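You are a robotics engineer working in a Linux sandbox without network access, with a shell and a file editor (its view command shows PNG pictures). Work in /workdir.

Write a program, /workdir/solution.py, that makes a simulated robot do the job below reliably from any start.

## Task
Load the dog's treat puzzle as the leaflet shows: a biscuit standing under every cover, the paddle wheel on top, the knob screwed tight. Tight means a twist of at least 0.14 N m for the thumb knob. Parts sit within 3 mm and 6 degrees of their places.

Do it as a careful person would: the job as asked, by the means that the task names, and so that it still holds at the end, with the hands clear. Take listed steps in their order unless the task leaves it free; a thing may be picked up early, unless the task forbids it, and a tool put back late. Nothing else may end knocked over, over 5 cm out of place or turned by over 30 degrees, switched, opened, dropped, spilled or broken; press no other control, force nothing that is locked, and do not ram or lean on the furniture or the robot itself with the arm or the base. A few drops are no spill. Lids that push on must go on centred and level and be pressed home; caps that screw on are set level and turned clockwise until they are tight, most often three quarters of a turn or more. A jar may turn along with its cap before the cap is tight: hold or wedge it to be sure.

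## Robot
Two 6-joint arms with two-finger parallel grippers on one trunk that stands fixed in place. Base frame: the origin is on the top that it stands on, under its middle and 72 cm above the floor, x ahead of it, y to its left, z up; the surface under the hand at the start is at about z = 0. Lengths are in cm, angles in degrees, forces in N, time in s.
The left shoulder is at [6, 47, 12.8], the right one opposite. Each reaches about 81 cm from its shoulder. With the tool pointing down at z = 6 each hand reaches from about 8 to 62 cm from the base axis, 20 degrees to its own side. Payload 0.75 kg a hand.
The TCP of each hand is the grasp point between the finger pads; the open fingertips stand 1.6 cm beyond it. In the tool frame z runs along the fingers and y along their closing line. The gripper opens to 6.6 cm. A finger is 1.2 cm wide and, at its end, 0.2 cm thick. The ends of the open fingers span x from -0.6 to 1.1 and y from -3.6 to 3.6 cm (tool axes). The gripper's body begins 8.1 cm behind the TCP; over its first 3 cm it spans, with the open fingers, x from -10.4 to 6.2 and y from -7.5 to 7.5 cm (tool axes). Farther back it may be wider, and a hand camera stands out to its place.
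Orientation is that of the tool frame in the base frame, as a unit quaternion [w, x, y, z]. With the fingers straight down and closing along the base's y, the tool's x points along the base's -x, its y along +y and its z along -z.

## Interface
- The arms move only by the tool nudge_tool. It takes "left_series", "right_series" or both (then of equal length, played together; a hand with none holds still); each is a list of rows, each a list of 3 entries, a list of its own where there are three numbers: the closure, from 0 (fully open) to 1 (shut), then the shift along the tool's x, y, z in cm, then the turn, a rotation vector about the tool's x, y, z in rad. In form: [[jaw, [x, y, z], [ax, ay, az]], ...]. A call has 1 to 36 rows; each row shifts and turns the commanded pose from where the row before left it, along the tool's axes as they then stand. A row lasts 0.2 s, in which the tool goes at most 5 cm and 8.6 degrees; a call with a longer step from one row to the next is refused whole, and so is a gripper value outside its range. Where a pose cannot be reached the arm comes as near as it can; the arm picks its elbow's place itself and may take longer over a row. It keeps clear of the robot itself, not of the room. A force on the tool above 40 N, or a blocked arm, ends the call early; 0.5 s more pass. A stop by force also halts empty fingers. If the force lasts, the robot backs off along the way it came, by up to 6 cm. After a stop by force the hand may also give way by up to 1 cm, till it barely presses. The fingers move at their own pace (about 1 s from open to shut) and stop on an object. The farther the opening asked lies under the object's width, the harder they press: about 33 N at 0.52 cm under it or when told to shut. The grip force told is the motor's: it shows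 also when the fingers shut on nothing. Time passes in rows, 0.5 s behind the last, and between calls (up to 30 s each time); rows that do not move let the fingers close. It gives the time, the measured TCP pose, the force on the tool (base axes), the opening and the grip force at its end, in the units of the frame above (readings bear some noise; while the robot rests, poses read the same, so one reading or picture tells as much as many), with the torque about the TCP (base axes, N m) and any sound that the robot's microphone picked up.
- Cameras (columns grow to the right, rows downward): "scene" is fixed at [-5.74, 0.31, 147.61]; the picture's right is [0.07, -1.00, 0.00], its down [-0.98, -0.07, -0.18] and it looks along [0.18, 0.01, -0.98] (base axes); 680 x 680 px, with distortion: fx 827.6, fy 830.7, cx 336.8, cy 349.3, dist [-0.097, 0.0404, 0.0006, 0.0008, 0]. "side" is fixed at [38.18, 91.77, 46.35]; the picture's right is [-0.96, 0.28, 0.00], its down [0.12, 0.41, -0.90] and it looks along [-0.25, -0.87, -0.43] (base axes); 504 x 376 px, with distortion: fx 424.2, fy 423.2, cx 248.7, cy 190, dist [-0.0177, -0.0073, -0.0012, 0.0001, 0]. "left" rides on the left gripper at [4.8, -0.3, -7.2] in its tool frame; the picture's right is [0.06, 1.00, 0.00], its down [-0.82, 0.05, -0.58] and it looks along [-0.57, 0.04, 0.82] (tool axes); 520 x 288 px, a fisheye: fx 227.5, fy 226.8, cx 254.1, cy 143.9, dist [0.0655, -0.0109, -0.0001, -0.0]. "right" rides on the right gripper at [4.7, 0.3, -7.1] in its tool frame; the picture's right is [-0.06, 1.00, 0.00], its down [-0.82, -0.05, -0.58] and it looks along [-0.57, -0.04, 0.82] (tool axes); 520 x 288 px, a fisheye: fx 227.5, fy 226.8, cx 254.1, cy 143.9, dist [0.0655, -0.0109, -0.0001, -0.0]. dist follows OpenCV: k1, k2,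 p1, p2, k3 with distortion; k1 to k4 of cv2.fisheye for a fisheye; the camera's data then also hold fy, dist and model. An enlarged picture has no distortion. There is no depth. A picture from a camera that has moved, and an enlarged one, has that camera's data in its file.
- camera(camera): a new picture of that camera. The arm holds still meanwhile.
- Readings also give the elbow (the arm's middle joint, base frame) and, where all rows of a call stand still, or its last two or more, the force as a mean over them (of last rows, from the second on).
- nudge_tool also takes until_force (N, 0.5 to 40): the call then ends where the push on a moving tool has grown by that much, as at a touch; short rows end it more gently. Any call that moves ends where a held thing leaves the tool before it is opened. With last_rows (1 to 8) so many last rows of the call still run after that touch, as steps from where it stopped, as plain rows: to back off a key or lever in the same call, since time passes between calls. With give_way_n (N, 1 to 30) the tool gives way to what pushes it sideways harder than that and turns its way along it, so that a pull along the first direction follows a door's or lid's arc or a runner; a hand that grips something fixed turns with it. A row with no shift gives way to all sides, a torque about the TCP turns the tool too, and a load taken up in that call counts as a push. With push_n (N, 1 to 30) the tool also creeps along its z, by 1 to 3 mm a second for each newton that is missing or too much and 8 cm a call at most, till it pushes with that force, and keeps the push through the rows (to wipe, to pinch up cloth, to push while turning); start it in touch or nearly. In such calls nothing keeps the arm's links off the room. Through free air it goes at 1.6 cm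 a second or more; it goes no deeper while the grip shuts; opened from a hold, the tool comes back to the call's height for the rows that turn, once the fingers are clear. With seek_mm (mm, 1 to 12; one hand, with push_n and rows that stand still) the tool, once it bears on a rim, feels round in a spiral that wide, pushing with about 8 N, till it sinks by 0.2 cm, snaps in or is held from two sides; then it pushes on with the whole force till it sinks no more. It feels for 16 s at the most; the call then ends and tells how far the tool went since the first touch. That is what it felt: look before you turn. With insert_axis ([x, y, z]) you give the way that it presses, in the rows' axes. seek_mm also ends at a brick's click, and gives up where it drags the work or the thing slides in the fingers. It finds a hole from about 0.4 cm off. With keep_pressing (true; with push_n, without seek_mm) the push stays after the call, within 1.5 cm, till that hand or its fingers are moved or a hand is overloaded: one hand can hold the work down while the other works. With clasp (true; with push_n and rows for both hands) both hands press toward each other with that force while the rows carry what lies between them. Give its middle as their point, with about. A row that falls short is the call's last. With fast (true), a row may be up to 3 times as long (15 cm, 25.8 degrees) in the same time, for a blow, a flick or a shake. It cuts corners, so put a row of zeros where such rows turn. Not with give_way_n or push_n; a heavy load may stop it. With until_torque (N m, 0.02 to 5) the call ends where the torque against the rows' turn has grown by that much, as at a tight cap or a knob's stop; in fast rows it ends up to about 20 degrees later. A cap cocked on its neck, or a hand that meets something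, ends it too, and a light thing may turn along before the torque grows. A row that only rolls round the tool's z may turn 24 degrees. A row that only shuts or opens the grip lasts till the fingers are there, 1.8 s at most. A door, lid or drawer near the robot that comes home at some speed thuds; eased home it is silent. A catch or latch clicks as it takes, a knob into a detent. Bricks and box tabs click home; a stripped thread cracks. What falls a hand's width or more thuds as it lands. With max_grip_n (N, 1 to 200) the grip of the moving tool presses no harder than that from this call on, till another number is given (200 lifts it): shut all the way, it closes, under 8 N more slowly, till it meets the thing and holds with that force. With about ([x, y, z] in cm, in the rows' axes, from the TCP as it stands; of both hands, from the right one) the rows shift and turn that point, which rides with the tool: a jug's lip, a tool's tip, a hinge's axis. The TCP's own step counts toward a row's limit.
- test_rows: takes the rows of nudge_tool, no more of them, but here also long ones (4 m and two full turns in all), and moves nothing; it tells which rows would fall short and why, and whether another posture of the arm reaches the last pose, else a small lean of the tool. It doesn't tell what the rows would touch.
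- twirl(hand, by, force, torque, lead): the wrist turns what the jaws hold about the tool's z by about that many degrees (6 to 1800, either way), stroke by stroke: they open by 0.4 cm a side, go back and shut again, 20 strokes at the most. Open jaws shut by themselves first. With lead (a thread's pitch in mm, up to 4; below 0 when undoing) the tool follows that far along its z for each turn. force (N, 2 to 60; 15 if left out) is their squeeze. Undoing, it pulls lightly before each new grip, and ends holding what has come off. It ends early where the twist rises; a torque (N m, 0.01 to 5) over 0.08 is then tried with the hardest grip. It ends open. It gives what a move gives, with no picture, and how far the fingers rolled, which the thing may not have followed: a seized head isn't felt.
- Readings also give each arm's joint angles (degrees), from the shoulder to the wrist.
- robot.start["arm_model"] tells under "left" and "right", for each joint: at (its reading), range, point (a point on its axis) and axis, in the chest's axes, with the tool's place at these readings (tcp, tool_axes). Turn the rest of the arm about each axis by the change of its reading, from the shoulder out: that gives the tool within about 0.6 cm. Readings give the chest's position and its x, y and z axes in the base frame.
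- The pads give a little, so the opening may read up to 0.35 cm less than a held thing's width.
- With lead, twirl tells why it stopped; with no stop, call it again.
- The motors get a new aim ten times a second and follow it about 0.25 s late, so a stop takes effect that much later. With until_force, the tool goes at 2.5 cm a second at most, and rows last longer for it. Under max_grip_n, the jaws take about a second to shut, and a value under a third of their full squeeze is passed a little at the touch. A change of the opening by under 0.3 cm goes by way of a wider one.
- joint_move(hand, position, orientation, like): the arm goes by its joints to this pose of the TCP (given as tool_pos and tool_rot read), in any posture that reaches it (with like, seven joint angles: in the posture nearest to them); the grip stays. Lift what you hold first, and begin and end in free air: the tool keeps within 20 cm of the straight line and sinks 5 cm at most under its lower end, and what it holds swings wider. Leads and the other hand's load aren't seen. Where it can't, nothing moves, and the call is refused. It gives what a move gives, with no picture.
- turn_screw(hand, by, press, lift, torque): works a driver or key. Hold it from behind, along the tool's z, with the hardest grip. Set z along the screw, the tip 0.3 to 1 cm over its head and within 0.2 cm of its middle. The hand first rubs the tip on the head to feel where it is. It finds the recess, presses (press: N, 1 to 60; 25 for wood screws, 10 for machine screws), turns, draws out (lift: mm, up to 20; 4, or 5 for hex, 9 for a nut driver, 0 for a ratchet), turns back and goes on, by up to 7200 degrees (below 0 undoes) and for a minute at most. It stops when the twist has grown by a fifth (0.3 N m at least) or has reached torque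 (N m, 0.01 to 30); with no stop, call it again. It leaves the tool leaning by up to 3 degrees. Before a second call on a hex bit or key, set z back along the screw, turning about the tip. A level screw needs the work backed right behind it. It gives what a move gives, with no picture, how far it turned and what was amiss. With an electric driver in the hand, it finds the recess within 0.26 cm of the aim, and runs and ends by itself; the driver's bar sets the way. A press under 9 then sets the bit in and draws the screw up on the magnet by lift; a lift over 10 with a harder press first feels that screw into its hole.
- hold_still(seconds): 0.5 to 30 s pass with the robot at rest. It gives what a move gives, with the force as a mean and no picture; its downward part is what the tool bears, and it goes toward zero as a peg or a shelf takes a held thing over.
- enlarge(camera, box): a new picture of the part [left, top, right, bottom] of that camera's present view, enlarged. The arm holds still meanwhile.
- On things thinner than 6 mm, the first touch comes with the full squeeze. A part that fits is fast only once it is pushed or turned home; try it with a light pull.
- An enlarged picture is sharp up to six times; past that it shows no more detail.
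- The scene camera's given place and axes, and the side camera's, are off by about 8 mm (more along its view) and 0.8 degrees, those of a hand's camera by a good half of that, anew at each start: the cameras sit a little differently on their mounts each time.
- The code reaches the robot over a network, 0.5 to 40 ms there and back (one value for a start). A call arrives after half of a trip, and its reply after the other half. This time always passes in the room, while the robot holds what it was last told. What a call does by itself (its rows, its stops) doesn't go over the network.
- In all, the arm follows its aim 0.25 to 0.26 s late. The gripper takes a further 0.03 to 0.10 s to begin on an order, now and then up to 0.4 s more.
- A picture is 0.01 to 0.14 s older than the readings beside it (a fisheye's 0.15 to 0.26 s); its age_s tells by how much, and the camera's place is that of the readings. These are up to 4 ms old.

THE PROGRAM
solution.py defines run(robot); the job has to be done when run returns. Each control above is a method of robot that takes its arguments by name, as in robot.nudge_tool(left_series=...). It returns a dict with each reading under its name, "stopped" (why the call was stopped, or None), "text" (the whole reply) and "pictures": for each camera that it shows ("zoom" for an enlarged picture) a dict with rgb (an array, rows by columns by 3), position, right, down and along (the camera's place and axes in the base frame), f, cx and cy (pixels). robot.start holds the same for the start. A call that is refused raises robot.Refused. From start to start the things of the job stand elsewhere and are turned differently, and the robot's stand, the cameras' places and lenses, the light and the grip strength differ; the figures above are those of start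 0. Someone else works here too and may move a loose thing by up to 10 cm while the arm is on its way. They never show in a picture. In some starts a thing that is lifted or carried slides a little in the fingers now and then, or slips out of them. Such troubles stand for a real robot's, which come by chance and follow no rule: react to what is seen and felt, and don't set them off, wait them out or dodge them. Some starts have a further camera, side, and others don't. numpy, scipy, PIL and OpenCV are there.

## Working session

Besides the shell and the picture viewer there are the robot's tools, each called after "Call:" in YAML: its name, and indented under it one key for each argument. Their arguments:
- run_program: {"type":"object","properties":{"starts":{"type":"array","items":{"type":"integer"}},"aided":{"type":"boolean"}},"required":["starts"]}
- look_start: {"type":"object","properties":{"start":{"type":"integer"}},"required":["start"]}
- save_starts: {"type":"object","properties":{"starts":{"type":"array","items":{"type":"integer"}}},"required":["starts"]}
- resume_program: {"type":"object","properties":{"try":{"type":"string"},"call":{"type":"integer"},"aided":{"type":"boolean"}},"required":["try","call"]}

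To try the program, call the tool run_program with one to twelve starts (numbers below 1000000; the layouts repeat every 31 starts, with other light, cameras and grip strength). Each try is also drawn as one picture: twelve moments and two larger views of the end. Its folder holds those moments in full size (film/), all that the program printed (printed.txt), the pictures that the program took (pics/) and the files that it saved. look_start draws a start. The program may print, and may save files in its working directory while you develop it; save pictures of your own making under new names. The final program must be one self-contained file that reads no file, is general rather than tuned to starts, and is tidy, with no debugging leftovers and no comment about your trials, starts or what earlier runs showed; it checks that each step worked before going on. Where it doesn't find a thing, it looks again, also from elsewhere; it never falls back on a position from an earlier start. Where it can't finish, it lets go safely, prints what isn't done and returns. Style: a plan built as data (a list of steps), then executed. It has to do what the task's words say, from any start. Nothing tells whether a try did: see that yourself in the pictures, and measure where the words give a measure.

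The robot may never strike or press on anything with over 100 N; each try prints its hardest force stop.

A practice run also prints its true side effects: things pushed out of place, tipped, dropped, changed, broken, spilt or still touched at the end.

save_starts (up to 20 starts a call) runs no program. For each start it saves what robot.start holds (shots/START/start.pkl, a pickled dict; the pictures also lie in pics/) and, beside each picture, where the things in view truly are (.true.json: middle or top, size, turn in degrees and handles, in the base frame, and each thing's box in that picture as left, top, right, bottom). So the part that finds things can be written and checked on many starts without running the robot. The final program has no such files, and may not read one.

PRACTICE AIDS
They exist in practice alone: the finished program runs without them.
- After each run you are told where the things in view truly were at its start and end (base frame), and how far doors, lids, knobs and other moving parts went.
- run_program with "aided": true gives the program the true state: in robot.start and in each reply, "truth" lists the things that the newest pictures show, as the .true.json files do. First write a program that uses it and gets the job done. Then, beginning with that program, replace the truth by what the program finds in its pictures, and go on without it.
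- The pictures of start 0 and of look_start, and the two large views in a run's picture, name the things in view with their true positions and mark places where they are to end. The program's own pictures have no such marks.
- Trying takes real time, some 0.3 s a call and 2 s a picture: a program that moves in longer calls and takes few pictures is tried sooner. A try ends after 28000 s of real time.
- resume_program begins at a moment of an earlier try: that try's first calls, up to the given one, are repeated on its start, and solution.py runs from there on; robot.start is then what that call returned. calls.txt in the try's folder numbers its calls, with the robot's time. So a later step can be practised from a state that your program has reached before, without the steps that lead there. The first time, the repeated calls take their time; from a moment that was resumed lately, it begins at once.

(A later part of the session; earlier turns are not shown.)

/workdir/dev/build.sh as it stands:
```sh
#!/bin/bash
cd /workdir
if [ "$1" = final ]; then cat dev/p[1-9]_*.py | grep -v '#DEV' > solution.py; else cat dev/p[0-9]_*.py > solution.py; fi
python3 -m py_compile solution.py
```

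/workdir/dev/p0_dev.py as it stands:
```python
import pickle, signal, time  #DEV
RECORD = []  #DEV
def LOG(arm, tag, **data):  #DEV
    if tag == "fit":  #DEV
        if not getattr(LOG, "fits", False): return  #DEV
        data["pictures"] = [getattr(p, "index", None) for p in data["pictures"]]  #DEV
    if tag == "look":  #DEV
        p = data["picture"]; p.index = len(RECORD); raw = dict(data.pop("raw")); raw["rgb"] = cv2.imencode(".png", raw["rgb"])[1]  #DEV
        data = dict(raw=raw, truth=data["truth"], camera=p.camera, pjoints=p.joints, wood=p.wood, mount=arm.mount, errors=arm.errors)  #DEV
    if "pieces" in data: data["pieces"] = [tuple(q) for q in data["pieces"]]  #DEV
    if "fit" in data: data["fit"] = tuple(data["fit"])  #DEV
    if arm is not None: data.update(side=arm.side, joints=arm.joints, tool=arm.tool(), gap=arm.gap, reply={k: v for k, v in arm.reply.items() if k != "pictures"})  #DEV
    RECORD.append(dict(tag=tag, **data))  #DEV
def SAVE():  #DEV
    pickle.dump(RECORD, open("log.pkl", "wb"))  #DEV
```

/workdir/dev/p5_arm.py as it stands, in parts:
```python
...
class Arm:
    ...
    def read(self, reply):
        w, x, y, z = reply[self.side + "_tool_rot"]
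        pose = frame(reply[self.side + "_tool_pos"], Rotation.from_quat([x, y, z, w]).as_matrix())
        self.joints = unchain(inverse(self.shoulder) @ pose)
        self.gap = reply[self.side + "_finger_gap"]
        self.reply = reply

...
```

```bash
cd /workdir && cat dev/p7_plan.py dev/p8_job.py
```

```text
# ---------------------------------------------------------------- choosing grips and ways

PAD = np.array([0.4, 0.0, 1.0])
TRAVEL_HEIGHT = 14.5
CLEARANCE = 0.7
# The hand keeps before the leaflets, which lean back, and off the wall on the right.
FRONT, FRONT_SLOPE, RIGHT_WALL = 47.0, 0.3, -57.5
GRIPPER_BODY = np.array([(x, y, z) for x in (-2.5, 0, 2.5) for y in np.linspace(-7.5, 7.5, 7) for z in (-7.5, -11)]
                        + [(x, y, z) for x, z in ((-5, -8.1), (-7.7, -8.1), (-10.4, -8.1), (-10.4, -11), (4.5, -7.3), (6.5, -6), (7.8, -8))
                           for y in (-2.4, 0, 2.4)])
FINGER_POINTS = np.array([(x, y, z) for z, low, high, thick in ((1.5, -0.15, 0.95, 0.15), (0.3, -0.5, 1.15, 0.6), (-1, -0.9, 1.4, 1.2),
                                                                (-2.3, -1.3, 1.6, 1.8), (-3.7, -2, 2.1, 3.4), (-5.5, -2, 2.1, 3.6))
                          for x in (low, high) for y in (0.1, thick)])
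TILTS = (0, 8, -8, 16, -16, 24, -24, 32, -32, 40, -40, 45, -45, 50, -50, 58, -58)


def grip_of(kind, tilt):
    """A part's pose in the tool's axes, with the tool leaning by tilt about the fingers' closing line."""
    axes = (turn("y", -tilt) @ DOWN).T
    return frame(PAD * [kind is not KNOB, 1, 1] - axes[:, 2] * kind.pinch, axes)


def tool_poses(kind, pose, grip):
    """Every pose of the tool at which it holds a part so, the part being at this pose."""
    first, step = {90: (0, 90), 60: (30, 60), 120: (0, 60), 0: (0, 15)}[kind.period]
    return pose @ frames(np.zeros(3), turns("z", np.arange(first, 360, step))) @ inverse(grip)


def beyond(values, limit, scale):
    return (np.maximum(values - limit, 0) / scale) ** 2


def posture_cost(arm, joints):
    """How ill the arm's postures suit: near a joint's end, stretched out, or with the elbow at the wall."""
    waist, shoulder, elbow, roll, pitch, _ = np.moveaxis(joints, -1, 0)
    waist, shoulder = np.radians(waist), np.radians(shoulder)
    corner = arm.shoulder[1, 3] + np.sin(waist) * (32.5 * np.sin(shoulder) - 2 * np.cos(shoulder)) - 3.5 * np.abs(np.cos(waist))
    cost = (beyond(-elbow, -45, 20) + beyond(-pitch, -35, 15) + beyond(np.abs(roll), 30, 40) + beyond(pitch, 112, 12)
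            + beyond(-corner, -RIGHT_WALL - 4, 1.0))
    return np.where(np.all((joints > JOINT_RANGE[0]) & (joints < JOINT_RANGE[1]), -1), cost, np.inf)


def crowding(poses, gap, cylinders):
    """How close the gripper comes to the table, the room and the things that stand about."""
    shape = np.vstack(both_fingers(FINGER_POINTS, gap) + [GRIPPER_BODY])
    margin = np.where(shape[:, 2] > -3, 0.4, 1.3)
    x, y, z = np.moveaxis(poses[:, :3, :3] @ shape.T + poses[:, :3, 3:], 1, 0)
    front = np.maximum(FRONT, poses[:, 0, 3:] + 2.5)
    cost = (2 * beyond(0.75 * margin - z, 0, 0.6 * margin).max(1) + beyond(x - FRONT_SLOPE * z, front - 2, 1.5).max(1)
            + beyond(-y, -RIGHT_WALL - 2.5, 1.0).max(1))
    for cx, cy, radius, height in cylinders:
        near = np.hypot(poses[:, 0, 3] - cx, poses[:, 1, 3] - cy) < radius + 16
        clearance = np.maximum(np.hypot(x[near] - cx, y[near] - cy) - radius, z[near] - height)
        cost[near] += 2 * beyond(margin - clearance, 0, margin).max(1)
    return cost


def pose_cost(arm, poses, gap, cylinders):
    """The cost of working at each of these tool poses, coming down on it from above."""
    higher = poses.copy()
    higher[:, 2, 3] += 3.5
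    joints = arm.joints_for(poses)
    cost = np.maximum(posture_cost(arm, joints), posture_cost(arm, arm.joints_for(higher))) + (joints[:, 5] / 300) ** 2
    cost[(np.abs(poses[:, 2, 1]) > 0.12) | (poses[:, 2, 2] > -0.45)] = np.inf
    possible = cost < 50
    cost[possible] += crowding(poses[possible], gap, cylinders)
    # The camera should look down on the work.
    steepness = -(poses[:, :3, :3] @ arm.mount[:3, 2])[:, 2]
    return cost + beyond(-steepness, -0.75, 0.7)


def best_pose(arm, kind, pose, grip, cylinders):
    poses = tool_poses(kind, pose, grip)
    cost = pose_cost(arm, poses, kind.width + 2 * CLEARANCE, cylinders)
    return cost.min(), poses[np.argmin(cost)]


def grip_costs(arms, kind, pose, cylinders):
    """The least cost, for each arm and tilt, of holding a part that is at this pose."""
    poses = np.array([tool_poses(kind, pose, grip_of(kind, tilt)) for tilt in TILTS])
    return np.array([pose_cost(arm, poses.reshape(-1, 4, 4), kind.width + 2 * CLEARANCE, cylinders).reshape(len(TILTS), -1).min(1)
                     for arm in arms]) + 0.5 * (np.array(TILTS) / 40) ** 2


def overhead(arm, pose, height=TRAVEL_HEIGHT):
    """Joint angles for the tool over a pose at some height, or as near to that as the arm and the wall allow."""
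    raised = shifted(pose, UP * max(0, height - pose[2, 3]))
    outward = unit((raised[:3, 3] - HAND * raised[:3, 2] - arm.shoulder[:3, 3]) * [1, 1, 0])
    steps = np.arange(0, 14, 0.5)
    joints = arm.joints_for(np.array([shifted(raised, step * outward) for step in steps]), reach=59.8)
    joints = np.clip(joints, JOINT_RANGE[0] + 0.1, JOINT_RANGE[1] - 0.1)
    return joints[np.argmin(posture_cost(arm, joints) + 0.4 * steps)]


def nearest(poses, pose):
    return poses[np.argmin(np.linalg.norm((poses - pose)[:, :3, :3], axis=(1, 2)))]


def route(arm, pose):
    """Waypoints from where the tool is to a pose: up, across above everything, and down."""
    here, goal = arm.tool(), arm.joints_for(pose, reach=60.4)
    step = twist_to(here, pose)
    if np.linalg.norm((pose - here)[:2, 3]) < 3.5 and np.linalg.norm(step[3:]) < 0.2:
        return [goal]
    first, last = overhead(arm, here), overhead(arm, pose)
    across = [overhead(arm, arm.tool(joints)) for joints in np.linspace(first, last, 7)[1:-1]]
    low = [arm.joints_for(shifted(end, UP * np.clip(TRAVEL_HEIGHT - end[2, 3], 0, 3.5)), reach=60.4) for end in (here, pose)]
    return [low[0], first, *across, last, low[1], goal]

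# ---------------------------------------------------------------- the job

# Postures of the right arm (the left one mirrors them): out of the way, and a round of views over its half of the table.
PARKED = (14, -13, 98, 0, 95, 14)
SURVEY = [(27, -2, 98, 2, 113, 34), (9, -14, 107, 23, 95, 70), (55, -7, 100, 24, 81, 102), (55, 27, 60, 29, 95, 60),
          (68, 35, 40, 24, 117, 66), (51, 38, 42, 0, 115, 1), (75, 13, 74, 0, 93, -45), (48, 1, 97, 0, 82, -52),
          (43, 1, 95, -22, 103, -22)]
GRIP_FORCE = 15
# Above this cost a part is first set down elsewhere and taken anew, if that costs less.
AWKWARD = 6.0
Move = namedtuple("Move", "cost arm thing grip target place")


def mirrored(arm, joints):
    return np.array(joints, float) * [-arm.sign, 1, 1, -arm.sign, 1, -arm.sign]


def levelled(pose):
    return frame([*pose[:2, 3], 0], turn("z", yaw_of(pose)))


class Job:
    def __init__(self, robot):
        self.arms = [Arm(robot, "left"), Arm(robot, "right")]
        self.board = self.bare = None
        self.things = []

    # ------------------------------------------------------------ what is known

    def seated(self):
        return [thing for thing in self.things if thing.place]

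    def vacant(self, places):
        return [place for place in places if all(thing.place is not place for thing in self.things)]

    def set_board(self, pose):
        self.board = levelled(pose)
        for thing in self.seated():
            thing.pose = self.board @ frame(thing.place.foot)

    def board_model(self):
        """The board as it looks with the parts that are on it."""
        return BOARD + [Piece(piece.corners + thing.place.foot, piece.colour if thing.kind in COVERS.values() else None, 0.1)
                        for thing in self.seated() for piece in thing.kind.pieces if piece.facing is None]

    def obstacles(self, thing=None, place=None):
        """Upright cylinders round everything but a part and the place that it goes to."""
        x, y = self.board[:2, 3]
        around = [(x, y, 1.0, POST_TOP)] + [(*apply(self.board, well)[:2], 2.0, SPIGOT_TOP) for well in WELLS]
        around += [cylinder for other in self.things if other is not thing for cylinder in other.cylinders()]
        if place:
            foot = apply(self.board, place.foot)
            around = [cylinder for cylinder in around if np.hypot(*(cylinder[:2] - foot[:2])) > 1]
        return ROBOT_BODY + [(x, y, BOARD_RADIUS, DECK)] + around

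    # ------------------------------------------------------------ looking round

    def park(self, arm):
        joints = mirrored(arm, PARKED)
        if np.abs(arm.joints - joints).max() > 5:
            arm.move(route(arm, arm.tool(joints)))

    def use(self, arm):
        for other in self.arms:
            if other is not arm:
                self.park(other)

    def survey(self):
        """Pictures of the whole table from both hands, as pairs (arm, picture)."""
        views = []
        for arm in self.arms:
            self.use(arm)
            self.park(arm)
            for joints in SURVEY:
                arm.move([mirrored(arm, joints)], rest=2)
                views.append((arm, arm.look()))
            arm.move([mirrored(arm, PARKED)])
        return views

    def get_ready(self):
        """Find where the cameras sit and how the arms err, then the board and the parts."""
        for arm in self.arms:
            arm.move([mirrored(arm, PARKED)], rest=1)
            for joints in SURVEY[:4]:
                if arm.find_mount():
                    break
                arm.move([mirrored(arm, joints)], rest=1)
        for _ in range(3):
            views = self.survey()
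            for arm in self.arms:
                arm.wood = wood_of([picture for owner, picture in views if owner is arm])
            for arm, picture in views:
                picture.wood = arm.wood
            sights = [(arm, picture, find_board(picture)) for arm, picture in views]
            sights = [sight for sight in sights if sight[2].share > 0.7 and sight[2].seen > 150]
            if any(sum(sight[0] is arm for sight in sights) < 3 for arm in self.arms):
                continue
            board, misfits = calibrate(self.arms, sights)
            LOG(None, "calibrated", board=board, misfits=misfits)  #DEV
            if np.mean(misfits < 2.5) > 0.8:
                for arm, picture in views:
                    picture.camera = arm.tool(picture.joints) @ arm.mount
                self.set_board(board)
                return self.take_stock([picture for _, picture in views])
        raise Trouble("the board was not seen clearly")

    def take_stock(self, pictures):
        wanted = list(KIT)
        for thing in self.seated():
            wanted.remove(thing.kind)
        self.things = self.seated() + loose_parts(pictures, self.board, wanted)
        self.bare = bare_table(pictures)

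    def look_again(self):
        """Find the board and the loose parts anew."""
        pictures = [picture for _, picture in self.survey()]
        fit = fit_model(pictures, self.board_model(), self.board, belief([1, 1, 0.1], [0.1, 0.1, 4]), 1.2)
        if fit.share < 0.5:
            fit = max((find_board(picture, self.board_model()) for picture in pictures), key=lambda fit: fit.seen * fit.share ** 4)
            fit = fit._replace(pose=nearest(fit.pose @ frames(np.zeros(3), turns("z", [0, 180])), self.board))
        if fit.share > 0.5:
            self.set_board(fit.pose)
        self.take_stock(pictures)

    # ------------------------------------------------------------ choosing

    def costs_at(self, kind, pose, obstacles, place=None):
        costs = grip_costs(self.arms, kind, pose, obstacles)
        if place is KNOB_PLACE:
            costs[:, 1:] = np.inf
        return np.minimum(costs, 200)

    def move_for(self, thing, costs, target, place):
        arm, tilt = np.unravel_index(np.argmin(costs), costs.shape)
        return Move(costs.min(), self.arms[arm], thing, grip_of(thing.kind, TILTS[tilt]), target, place)

    def free_spots(self, thing):
        """Poses on bare table with room for a part and the fingers round it, the nearest to it first."""
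        room = thing.kind.radius + (8.5 if thing.kind is WHEEL else 1.5)
        spots = TABLE[::8, ::8][(mean_over(self.bare, 0, room) > 0.93)[::8, ::8]]
        spots = spots[(spots[:, 0] > 10) & (spots[:, 0] < FRONT - 4) & (np.abs(spots[:, 1]) < 45)]
        for x, y, radius, _ in self.obstacles(thing):
            spots = spots[np.hypot(spots[:, 0] - x, spots[:, 1] - y) > radius + room + 0.5]
        return [frame(spot) for spot in spots[np.argsort(np.linalg.norm(spots - thing.middle(), axis=1))]]

    def choose(self, places):
        """The next move: parts are matched to the places so that no awkward pair is left over."""
        things = [thing for thing in self.things if not thing.place and any(place.kind is thing.kind for place in places)]
        if not things:
            raise Trouble(f"no loose {places[0].kind.name} was found")
        picks = [self.costs_at(thing.kind, thing.pose, self.obstacles(thing)) for thing in things]
        puts = [self.costs_at(place.kind, self.board @ frame(place.foot), self.obstacles(None, place), place) for place in places]
        table = np.array([[min((pick + put).min(), 20) if thing.kind is place.kind else 1e3 for place, put in zip(places, puts)]
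                          for thing, pick in zip(things, picks)])
        i, j = min(zip(*linear_sum_assignment(table)), key=lambda pair: table[pair] - 4 * (tilt_of(things[pair[0]].pose) > 45))
        thing, place = things[i], places[j]
        move = self.move_for(thing, picks[i] + puts[j], self.board @ frame(place.foot), place)
        if move.cost > AWKWARD:
            for spot in self.free_spots(thing)[:30]:
                there = self.costs_at(thing.kind, spot, self.obstacles(thing))
                relay = self.move_for(thing, picks[i] + there + (there + puts[j]).min() + 2.5, spot, None)
                move = min(move, relay, key=lambda option: option.cost)
        LOG(None, "choose", name=thing.kind.name, cost=move.cost, side_=move.arm.side, grip=move.grip, pose=thing.pose, target=move.target, relay=move.place is None)  #DEV
        if move.cost > 60:
            raise Trouble(f"there is no way to bring the {thing.kind.name} to its place")
        return move

    # ------------------------------------------------------------ handling

    def pick(self, move):
        arm, thing, kind = move.arm, move.thing, move.thing.kind
        self.use(arm)
        _, pose = best_pose(arm, kind, thing.pose, move.grip, self.obstacles(thing))
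        rise = max(cylinder[3] for cylinder in thing.cylinders()) - apply(pose, PAD)[2] + 1.7
        arm.jaw = 0.0
        arm.move(route(arm, shifted(pose, (rise + 1.0) * UP)), rest=2)
        picture = arm.look() if kind is WHEEL else arm.look(thing.middle(), 2 * kind.radius + 4)
        fit = fit_resting([picture], kind, thing.pose, 0.7)
        if fit.share < 0.5:
            raise Trouble(f"the {kind.name} is no longer where it was")
        thing.pose = fit.pose
        pose = nearest(tool_poses(kind, thing.pose, move.grip), pose)
        arm.jaw = 1 - (kind.width + 2 * CLEARANCE) / FULL_GAP
        if arm.settle(shifted(pose, rise * UP), PAD, 0.12) > 0.4:
            raise Trouble(f"the {arm.side} hand does not get over the {kind.name}")
        arm.lower(arm.tool()[2, 3] - pose[2, 3])
        if arm.tool()[2, 3] - pose[2, 3] > 0.6:
            raise Trouble(f"the fingers met something beside the {kind.name}")
        arm.set_gap(0, max_grip_n=GRIP_FORCE)
        if not -0.6 < arm.gap - kind.width < 0.4:
            raise Trouble(f"the fingers did not close on the {kind.name}")
        found = inverse(arm.tool()) @ thing.pose
        arm.held, arm.grip = thing, frame(found[:3, 3] * [1, 0, 1], move.grip[:3, :3])

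    def check_grip(self, arm, picture):
        """Measure how the part sits in the fingers."""
        kind, tool = arm.held.kind, arm.tool(picture.joints)
        for reach in (0.5, 1.3):
            fit = fit_model([picture], kind.pieces, tool @ arm.grip, belief([0.4, 0.06, 0.4], [0.5, 6 * reach, 0.5], arm.grip[:3, :3]), reach)
            if fit.share > 0.5:
                arm.grip = inverse(tool) @ fit.pose
                return fit.pose
        raise Trouble(f"the {kind.name} is not seen in the hand")

    def aim(self, arm, place):
        """Look at the held part and the board together; gives the pose at which the part belongs."""
        kind = arm.held.kind
        pictures = [arm.look(apply(arm.tool() @ arm.grip, UP * kind.height / 3), 2 * kind.radius + 5), arm.look()]
        pose = self.check_grip(arm, pictures[0])
        for picture in pictures:
            for piece in kind.pieces:
                picture.paint(picture.blocked, apply(inverse(picture.camera) @ pose, piece.corners), 0.1)
        fit = fit_model(pictures, self.board_model(), self.board, belief([0.5, 0.5, 0.15], [0.25, 0.25, 2]), 0.6)
        if fit.share < 0.5:
            raise Trouble("the board is no longer where it was")
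        self.set_board(fit.pose)
        return fit.pose @ frame(place.foot)

    def insert(self, arm, place):
        """Lower the held part into its place."""
        kind = arm.held.kind
        _, pose = best_pose(arm, kind, self.board @ frame(place.foot), arm.grip, self.obstacles(arm.held, place))
        rise = place.threshold - place.foot[2] + 0.8
        # The post's tip shows only beside a part that is held over it.
        aside = -2.6 * unit(pose[:3, 0] * [1, 1, 0]) * (place.threshold == POST_TOP)
        for _ in range(4):
            arm.move(route(arm, shifted(pose, (rise + 0.4) * UP + aside)), rest=2)
            target = self.aim(arm, place)
            pose = nearest(tool_poses(kind, target, arm.grip), pose)
            if arm.settle(shifted(pose, rise * UP), arm.grip[:3, 3], 0.05) > 0.3:
                raise Trouble(f"the {arm.side} hand does not get over the place of the {kind.name}")
            arm.lower(arm.tool()[2, 3] - pose[2, 3] - 0.05)
            seen = self.check_grip(arm, arm.look(apply(target, UP * kind.height / 2), 2 * kind.radius + 4))
            LOG(arm, "inserted", name=kind.name, target=target, seen=seen, grip=arm.grip, goal=pose)  #DEV
            if seen[2, 3] - target[2, 3] < 0.5 or kind is KNOB:
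                return
            arm.lower(arm.tool()[2, 3] - pose[2, 3] - rise, pace=0.6)
        raise Trouble(f"the {kind.name} does not go into its place")

    def release(self, arm):
        width = arm.held.kind.width if arm.held else arm.gap
        arm.held = None
        arm.set_gap(width + 2 * CLEARANCE + 0.3)
        arm.lower(-3.0, pace=0.8)

    def set_down(self, arm, spot):
        """Stand the held part on the table."""
        thing = arm.held
        _, pose = best_pose(arm, thing.kind, spot, arm.grip, self.obstacles(thing))
        arm.move(route(arm, shifted(pose, 2 * UP)), rest=2)
        self.check_grip(arm, arm.look(apply(arm.tool() @ arm.grip, UP * thing.kind.height / 2), 2 * thing.kind.radius + 4))
        pose = nearest(tool_poses(thing.kind, spot, arm.grip), pose)
        arm.settle(shifted(pose, 1.5 * UP), arm.grip[:3, 3], 0.3)
        arm.lower(arm.tool()[2, 3] - pose[2, 3] + 0.1)
        thing.pose = levelled(arm.tool() @ arm.grip)
        self.release(arm)

    def carry(self, move):
        self.pick(move)
        if move.place is None:
            return self.set_down(move.arm, move.target)
        self.insert(move.arm, move.place)
        self.release(move.arm)
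        move.thing.place = move.place
        self.set_board(self.board)

    def clear_hands(self):
        """Set down what is still held, and open the hands."""
        for arm in self.arms:
            if arm.held and arm.gap > 0.5 * arm.held.kind.width:
                self.set_down(arm, self.free_spots(arm.held)[0])
            elif arm.jaw > 0.9:
                self.release(arm)
            arm.jaw = 0.0

    def fill(self, places):
        """Bring a fitting part to each of these places."""
        setbacks = 0
        for _ in range(3 * len(places) + 6):
            if not self.vacant(places) or setbacks > 5:
                break
            try:
                self.carry(self.choose(self.vacant(places)))
            except Trouble as trouble:
                print("Trying again:", trouble)
                LOG(None, "trouble", text=str(trouble))  #DEV
                setbacks += 1
                self.clear_hands()
                self.look_again()
        if self.vacant(places):
            raise Trouble(f"{len(self.vacant(places))} of its places are still empty")

    def withdraw(self):
        for arm in self.arms:
            arm.jaw = 0.0
            self.park(arm)


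PLAN = [
    ("find the board and the parts", Job.get_ready, ()),
    ("stand a biscuit in every well", Job.fill, (WELL_PLACES,)),
    ("put a cover over every biscuit", Job.fill, (COVER_PLACES,)),
    ("slide the hub onto the post", Job.fill, ([HUB_PLACE],)),
    ("put the paddle wheel on top", Job.fill, ([WHEEL_PLACE],)),
    ("set the knob on the post", Job.fill, ([KNOB_PLACE],)),
    ("take the hands away", Job.withdraw, ()),
]


def run(robot):
    signal.alarm(2000); RECORD.append(dict(tag="start", truth=robot.start.get("truth"))); LOG.fits = True  #DEV
    job = Job(robot)
    try:  #DEV
        work(job)  #DEV
    finally:  #DEV
        SAVE()  #DEV
def work(job):  #DEV
    for number, (_, step, arguments) in enumerate(PLAN):
        try:
            step(job, *arguments)
        except Trouble as trouble:
            print(f"Stopped: {trouble}. Not done:", "; ".join(name for name, _, _ in PLAN[number:]))
            return
```

```bash
cd /workdir && cat dev/mock.py dev/lab.py dev/shape.py mont.py; export OMP_NUM_THREADS=1 OPENBLAS_NUM_THREADS=1; python3 -m pyflakes solution.py 2>&1 | head; ls runs
```

```text
"""Kinematic stand-in for dry runs of experiment scripts."""
import sys,pickle,json,glob,numpy as np
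from scipy.spatial.transform import Rotation as Rot
class Mock:
    class Refused(Exception): pass
    def __init__(s,n):
        s.start=pickle.load(open(f'/workdir/shots/{n}/start.pkl','rb')); T={}
        for f in glob.glob(f'/workdir/shots/{n}/pics/*.true.json'):
            for t in json.load(open(f))['things']: T[(t['name'],tuple(t['centre']))]=t
        s.start['truth']=list(T.values()); s.r={k:v for k,v in s.start.items()}; s.r['pictures']={}; s.n=0
    def nudge_tool(s,**kw):
        s.n+=1
        for side in ('left','right'):
            rows=kw.get(side+'_series')
            if not rows: continue
            assert 1<=len(rows)<=36
            p=np.array(s.r[side+'_tool_pos']); q=s.r[side+'_tool_rot']; R=Rot.from_quat([*q[1:],q[0]])
            for j,d,w in rows:
                assert np.linalg.norm(d)<=5.0001 and (np.linalg.norm(w)<=0.1501 or abs(w[0])+abs(w[1])+np.linalg.norm(d)<1e-6),(d,w)
                p=p+R.apply(d); R=R*Rot.from_rotvec(w)
            q=R.as_quat(); s.r[side+'_tool_pos']=p.tolist(); s.r[side+'_tool_rot']=[q[3],*q[:3]]
        return dict(s.r)
    def camera(s,camera): return dict(s.r,pictures={camera:s.start['pictures'][camera]})
    def enlarge(s,camera,box): assert 0<=box[0]<box[2]<=520 and 0<=box[1]<box[3]<=288,box; print(box); return dict(s.r,pictures={'zoom':s.start['pictures'][camera]})
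    def hold_still(s,seconds): return dict(s.r)
if __name__=='__main__':
    import os; sys.path.insert(0,'/workdir'); os.makedirs('/tmp/mock',exist_ok=True); os.chdir('/tmp/mock')
    import solution
    for n in sys.argv[1:]:
        m=Mock(int(n)); solution.run(m); print('MOCK DONE',n,m.n)
import sys,glob,pickle,os
sys.path.insert(0,'/workdir'); sys.path.insert(0,'/workdir/dev')
for f in sorted(glob.glob('/workdir/dev/p[0-9]_*.py')): exec(compile(open(f).read(),f,'exec'))
from mont import mont
np.set_printoptions(precision=3,suppress=True,linewidth=200)
def campose(raw):
    return frame(raw['position'],Rotation.from_matrix(np.array([raw['right'],raw['down'],raw['along']]).T).as_matrix())
def toolpose(r,side):
    q=r[side+'_tool_rot']; return frame(r[side+'_tool_pos'],Rotation.from_quat([*q[1:],q[0]]).as_matrix())
def draw(pic,items,zoom=1,reach=3):
    im=cv2.resize(pic.rgb[...,::-1].astype(np.uint8),None,fx=zoom,fy=zoom,interpolation=cv2.INTER_CUBIC)
    for pieces,pose in items:
        for pts,px,n,piece in edge_samples(pic,pieces,pose):
            off,cl=find_edges(pic,px,n,piece.colour,reach) if reach else (px[:,0]*0,px[:,0]*0+1)
            for p,o,c in zip(px,off,cl):
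                cv2.circle(im,tuple(np.rint(((p+.5)*zoom-.5)*16).astype(int)),10,(0,255,0) if abs(o)<1.2 and c>.3 else (0,0,255),-1,cv2.LINE_AA,4)
    return im
from lab import *
def sdist(poly,pts):
    a=poly; b=np.roll(poly,-1,0); d=b-a; L=(d*d).sum(1)+1e-12
    t=np.clip(((pts[:,None]-a)*d).sum(2)/L,0,1); v=pts[:,None]-(a+t[...,None]*d); D=np.linalg.norm(v,axis=2); k=D.argmin(1); r=np.arange(len(pts))
    return D[r,k]*np.sign(v[r,k,0]*d[k,1]-v[r,k,1]*d[k,0])
def shape_fit(make,params,free,obs,rounds=3,reach=(6,4,3),psig=None):
    """make(params,ctx)->pieces ; obs: list of dict(pic,pose,guess,sigma,ctx)"""
    params=dict(params); p0=dict(params)
    for rnd in range(rounds):
        data=[]
        for o in obs:
            pcs=make(params,o.get('ctx')); 
            d=[]
            for pts,px,n,pc in edge_samples(o['pic'],pcs,o['pose']):
                off,cl=find_edges(o['pic'],px,n,pc.colour,reach[min(rnd,len(reach)-1)])
                k=cl>.5
                if k.any():
                    r=o['pic'].rays((px+off[:,None]*n)[k]); d.append(([i for i,q in enumerate(pcs) if q is pc][0],r[:,:2]/r[:,2:],r[:,2]**1.5*o['pic'].focal[0] if o['pic'].fisheye is not None else np.full(k.sum(),o['pic'].focal[0])))
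            data.append(d)
        def res(o,d,pr,pose):
            pcs=make(pr,o.get('ctx')); out=[]
            for i,pts,f in d:
                c=outline(apply(pose,pcs[i].corners)); out.append(sdist(c[:,:2]/np.maximum(c[:,2:],.3),pts)*f)
            return np.concatenate(out) if out else np.zeros(0)
        for it in range(4):
            nf=len(free); H=np.diag([1/(psig or .3)**2]*nf); g=np.array([(p0[k]-params[k])/(psig or .3)**2 for k in free]); back=[]; allr=[]
            for o,d in zip(obs,data):
                r=res(o,d,params,o['pose']); w=1/(1+(r/(1.0 if rnd else 2.5))**2)**2/.7**2; allr.append(r)
                A=np.array([(res(o,d,{**params,k:params[k]+1e-3},o['pose'])-r)/1e-3 for k in free]).T
                B=np.array([(res(o,d,params,twisted(o['pose'],1e-4*e))-r)/1e-4 for e in np.eye(6)]).T
                if o.get('world') is not None:
                    P,gp=o['world'](o['pose'])
                else: P=np.diag(o['sigma']**-2.); gp=P@twist_to(o['pose'],o['guess'])
                BB=np.linalg.inv(B.T@(B*w[:,None])+P); AB=A.T@(B*w[:,None]); gb=gp-B.T@(w*r)
                H+=A.T@(A*w[:,None])-AB@BB@AB.T; g+=-A.T@(w*r)-AB@BB@gb; back.append((BB,AB,gb))
            dp=np.linalg.solve(H,g)
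            for k,v in zip(free,dp): params[k]+=v
            for o,(BB,AB,gb) in zip(obs,back): o['pose']=twisted(o['pose'],BB@(gb-AB.T@dp))
        r=np.concatenate(allr); sd=np.sqrt(np.diag(np.linalg.inv(H)))
        print('round',rnd,'n',len(r),'mad %.2f'%np.median(np.abs(r)),' '.join('%s=%.3f(%.3f)'%(k,params[k],s) for k,s in zip(free,sd)))
    return params
def load(run): return pickle.load(open(f'/workdir/runs/{run}/log.pkl','rb'))
def pic_of(e):
    raw=dict(e['raw']); raw['rgb']=cv2.imdecode(raw['rgb'],1); p=Picture(raw,e['wood']); p.camera=e['camera']; p.joints=e['pjoints']
    for c in both_fingers(FINGER,e['gap'])+both_fingers(FINGER_ROOT,e['gap']): p.paint(p.blocked,apply(inverse(e['mount']),c),.08)
    return p
KINDS={k.name:k for k in KIT}; KINDS['dog biscuit']=BISCUIT
def crop(p,pieces,pose,mid,w=30,out=200,reach=2):
    c=inverse(p.camera)@pose; u=p.pixels(apply(c,mid)); z=int(np.ceil(out/2/w)); im=draw(p,[(pieces,c)],z,reach)
    return cv2.resize(cv2.getRectSubPix(im,(2*w*z,2*w*z),tuple(map(float,(u+.5)*z))),(out,out),interpolation=cv2.INTER_AREA)
import sys, cv2, numpy as np
def mont(files, cols, w=None, out='/workdir/m.png', labels=None):
    ims=[cv2.imread(f) if isinstance(f,str) else f for f in files]
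    if w: ims=[cv2.resize(i,(w,int(i.shape[0]*w/i.shape[1])),interpolation=cv2.INTER_AREA if w<i.shape[1] else cv2.INTER_CUBIC) for i in ims]
    H=max(i.shape[0] for i in ims); W=max(i.shape[1] for i in ims)
    rows=(len(ims)+cols-1)//cols
    M=np.zeros((rows*H,cols*W,3),np.uint8)
    for k,i in enumerate(ims):
        r,c=divmod(k,cols); M[r*H:r*H+i.shape[0],c*W:c*W+i.shape[1]]=i
        lab=labels[k] if labels else (files[k].split('/')[-1][:-4] if isinstance(files[k],str) else str(k))
        cv2.putText(M,str(lab),(c*W+3,r*H+14),0,0.5,(0,255,255),1)
    cv2.imwrite(out,M)
if __name__=='__main__':
    mont(sys.argv[4:],int(sys.argv[2]),int(sys.argv[3]) or None,sys.argv[1])
python3.13: No module named pyflakes
002_start0
003_start0
004_start0
005_start0
005_start3
005_start4
005_start6
006_start0
006_start3
006_start4
006_start6
007_start0
007_start3
007_start4
008_start0
008_start14
008_start16
008_start17
008_start19
008_start2
008_start5
008_start7
```

View /workdir/start0/pics/000_scene.png

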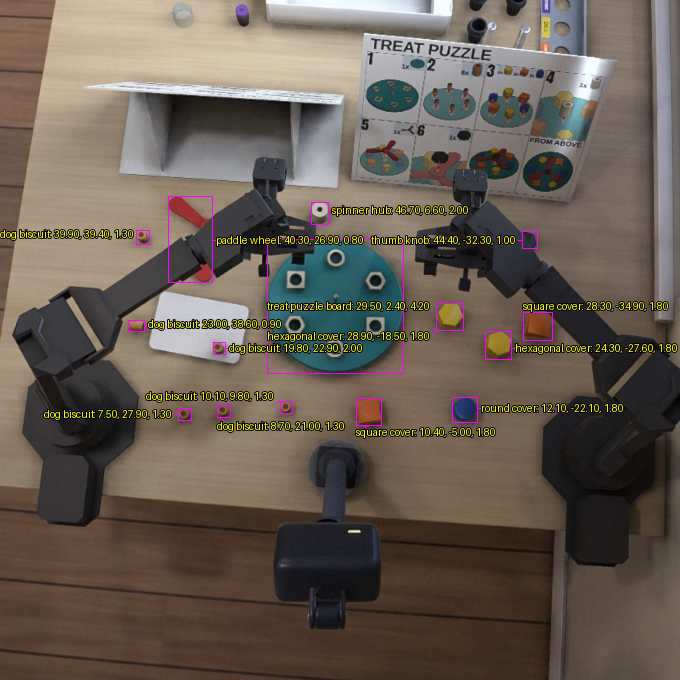

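```bash
cd /workdir && python3 - <<'E'
s=open('dev/p0_dev.py').read()
s+='''def ALARM(*_):  #DEV
    raise KeyboardInterrupt("alarm")  #DEV
'''
open('dev/p0_dev.py','w').write(s)
s=open('dev/p8_job.py').read()
s=s.replace('signal.alarm(2000);','signal.signal(signal.SIGALRM, ALARM); signal.alarm(2000);')
open('dev/p8_job.py','w').write(s)
E
dev/build.sh && echo built
```

```text
built
```

Call:
run_program:
  starts: [0,1,3]
  aided: true

```text
start 0: the program ran to its end; ended at 611 s after 390 calls; force stops 0; side effects: none; picture: runs/009_start0/film.png
truly, at the start (base frame, cm): treat puzzle board middle [29.5, 2.4, 4.2], turned -176.0 degrees; dog biscuit middle [23.0, 38.6, 0.9], turned -4.0 degrees; round cover middle [43.2, -22.2, 1.8], turned -37.0 degrees; dog biscuit middle [39.9, 39.4, 1.3], turned 117.0 degrees; square cover middle [28.3, -34.9, 1.8], turned -98.0 degrees; dog biscuit middle [10.1, 9.8, 1.3], turned -140.0 degrees; hexagonal cover middle [24.3, -27.6, 1.8], turned 84.0 degrees; dog biscuit middle [8.7, 21.0, 1.3], turned 17.0 degrees; round cover middle [12.1, -22.1, 1.8], turned -132.0 degrees; dog biscuit middle [7.5, 27.9, 1.3], turned 11.0 degrees; square cover middle [10.4, -5.0, 1.8], turned 103.0 degrees; dog biscuit middle [19.8, 22.9, 2.0], turned -90.0 degrees; hexagonal cover middle [28.9, -18.5, 1.8], turned -64.0 degrees; spinner hub middle [46.7, 6.6, 2.0], turned 172.0 degrees; paddle wheel middle [40.3, 26.9, 0.8], turned 87.0 degrees; thumb knob middle [44.4, -32.3, 1.0], turned 104.0 degrees
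truly, at the end (base frame, cm): treat puzzle board middle [29.5, 2.4, 4.2], turned -176.0 degrees; dog biscuit middle [23.0, 38.6, 0.9], turned -4.0 degrees; round cover middle [43.2, -22.2, 1.8], turned -37.0 degrees; dog biscuit middle [25.8, -5.2, 3.3], turned 92.0 degrees; square cover middle [28.3, -34.9, 1.8], turned -98.0 degrees; dog biscuit middle [34.3, -4.5, 3.3], turned -166.0 degrees; hexagonal cover middle [24.3, -27.6, 1.8], turned 84.0 degrees; dog biscuit middle [38.0, 2.8, 3.3], turned 49.0 degrees; round cover middle [12.1, -22.1, 1.8], turned -132.0 degrees; dog biscuit middle [24.9, 9.4, 3.3], turned 45.0 degrees; square cover middle [10.4, -5.0, 1.8], turned 103.0 degrees; dog biscuit middle [21.2, 1.8, 3.3], turned -101.0 degrees; hexagonal cover middle [28.9, -18.5, 1.8], turned -64.0 degrees; spinner hub middle [46.7, 6.6, 2.0], turned 172.0 degrees; paddle wheel middle [40.3, 26.9, 0.8], turned 87.0 degrees; thumb knob middle [44.4, -32.3, 1.0], turned 104.0 degrees
Trying again: the fingers met something beside the biscuit
Trying again: the fingers met something beside the biscuit
Trying again: the fingers met something beside the biscuit
Trying again: the fingers met something beside the biscuit
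Trying again: the fingers met something beside the biscuit
Trying again: the fingers met something beside the biscuit
Stopped: 1 of its places are still empty. Not done: stand a biscuit in every well; put a cover over every biscuit; slide the hub onto the post; put the paddle wheel on top; set the knob on the post; take the hands away

start 1: the program ran to its end; ended at 306 s after 190 calls; force stops 0; side effects: tp cover2 is still touched; picture: runs/009_start1/film.png
truly, at the start (base frame, cm): treat puzzle board middle [33.3, -2.9, 4.2], turned -88.0 degrees; dog biscuit middle [19.6, 15.8, 2.0], turned -135.0 degrees; round cover middle [28.4, -35.2, 1.8], turned -71.0 degrees; dog biscuit middle [11.2, 0.7, 1.3], turned -171.0 degrees; square cover middle [27.7, -25.0, 1.8], turned 76.0 degrees; dog biscuit middle [37.3, 37.3, 1.3], turned -93.0 degrees; hexagonal cover middle [22.3, -45.2, 1.8], turned 156.0 degrees; dog biscuit middle [1.4, 12.1, 1.3], turned 51.0 degrees; round cover middle [14.0, -17.6, 1.8], turned 71.0 degrees; dog biscuit middle [28.8, 38.5, 1.3], turned -103.0 degrees; square cover middle [38.9, -21.1, 1.8], turned -95.0 degrees; dog biscuit middle [14.8, -6.4, 1.3], turned -159.0 degrees; hexagonal cover middle [15.4, -27.9, 1.8], turned -89.0 degrees; spinner hub middle [15.4, -32.1, 2.0], turned 119.0 degrees; paddle wheel middle [42.5, 24.1, 0.8], turned 93.0 degrees; thumb knob middle [39.8, -41.0, 1.0], turned -46.0 degrees
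truly, at the end (base frame, cm): treat puzzle board middle [33.3, -2.9, 4.2], turned -88.0 degrees; dog biscuit middle [26.2, -7.5, 3.3], turned -150.0 degrees; round cover middle [28.4, -35.2, 1.8], turned -71.0 degrees; dog biscuit middle [40.7, -6.9, 3.3], turned 165.0 degrees; square cover middle [27.7, -25.0, 1.8], turned 76.0 degrees; dog biscuit middle [40.4, 1.5, 3.3], turned -133.0 degrees; hexagonal cover middle [22.0, -39.7, 4.0], turned 120.0 degrees; dog biscuit middle [25.9, 0.9, 3.3], turned 35.0 degrees; round cover middle [14.0, -17.6, 1.8], turned 71.0 degrees; dog biscuit middle [32.9, 5.5, 3.3], turned -146.0 degrees; square cover middle [38.9, -21.1, 1.8], turned -95.0 degrees; dog biscuit middle [33.5, -11.3, 3.3], turned -176.0 degrees; hexagonal cover middle [15.4, -27.9, 1.8], turned -89.0 degrees; spinner hub middle [15.4, -32.1, 2.0], turned 119.0 degrees; paddle wheel middle [42.5, 24.1, 0.8], turned 93.0 degrees; thumb knob middle [39.8, -41.0, 1.0], turned -46.0 degrees
Trying again: the biscuit is no longer where it was
Trying again: the hexagonal cover is not seen in the hand
Stopped: the hexagonal cover is not seen in the hand. Not done: put a cover over every biscuit; slide the hub onto the post; put the paddle wheel on top; set the knob on the post; take the hands away

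start 3: the program ran to its end; ended at 313 s after 190 calls; force stops 0; side effects: tp cover5 is still touched; picture: runs/009_start3/film.png
truly, at the start (base frame, cm): treat puzzle board middle [33.2, -4.3, 4.2], turned 88.0 degrees; dog biscuit middle [45.3, 37.1, 1.3], turned -69.0 degrees; round cover middle [45.7, -23.0, 1.8], turned -77.0 degrees; dog biscuit middle [16.9, 36.2, 1.3], turned 114.0 degrees; square cover middle [23.7, -35.6, 1.8], turned 2.0 degrees; dog biscuit middle [25.1, 34.4, 1.3], turned 158.0 degrees; hexagonal cover middle [41.2, -44.8, 1.8], turned -170.0 degrees; dog biscuit middle [11.4, 10.4, 1.3], turned 82.0 degrees; round cover middle [26.1, -26.3, 1.8], turned 92.0 degrees; dog biscuit middle [16.4, 11.4, 1.3], turned 133.0 degrees; square cover middle [24.5, -44.1, 1.8], turned -53.0 degrees; dog biscuit middle [32.6, 35.1, 1.3], turned -139.0 degrees; hexagonal cover middle [17.5, -22.3, 1.8], turned 50.0 degrees; spinner hub middle [39.4, -28.1, 2.0], turned 44.0 degrees; paddle wheel middle [42.5, 22.1, 0.8], turned 87.0 degrees; thumb knob middle [44.5, -34.8, 1.0], turned 148.0 degrees
truly, at the end (base frame, cm): treat puzzle board middle [33.2, -4.3, 4.2], turned 87.0 degrees; dog biscuit middle [33.6, 4.2, 3.3], turned 93.0 degrees; round cover middle [45.7, -23.0, 1.8], turned -77.0 degrees; dog biscuit middle [26.1, 0.4, 3.3], turned 98.0 degrees; square cover middle [23.7, -35.6, 1.8], turned 2.0 degrees; dog biscuit middle [25.9, -8.1, 3.3], turned 112.0 degrees; hexagonal cover middle [41.2, -44.8, 1.8], turned -170.0 degrees; dog biscuit middle [40.5, -8.7, 3.3], turned 36.0 degrees; round cover middle [33.5, 4.1, 3.8], turned 60.0 degrees; dog biscuit middle [33.0, -12.6, 3.3], turned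 115.0 degrees; square cover middle [40.3, -8.8, 3.8], turned -2.0 degrees; dog biscuit middle [40.7, -0.4, 3.3], turned -156.0 degrees; hexagonal cover middle [18.7, -17.2, 3.9], turned -1.0 degrees; spinner hub middle [39.4, -28.1, 2.0], turned 44.0 degrees; paddle wheel middle [42.5, 22.1, 0.8], turned 87.0 degrees; thumb knob middle [44.5, -34.8, 1.0], turned 148.0 degrees
Trying again: the hexagonal cover is not seen in the hand
Stopped: the hexagonal cover is not seen in the hand. Not done: put a cover over every biscuit; slide the hub onto the post; put the paddle wheel on top; set the knob on the post; take the hands away
```

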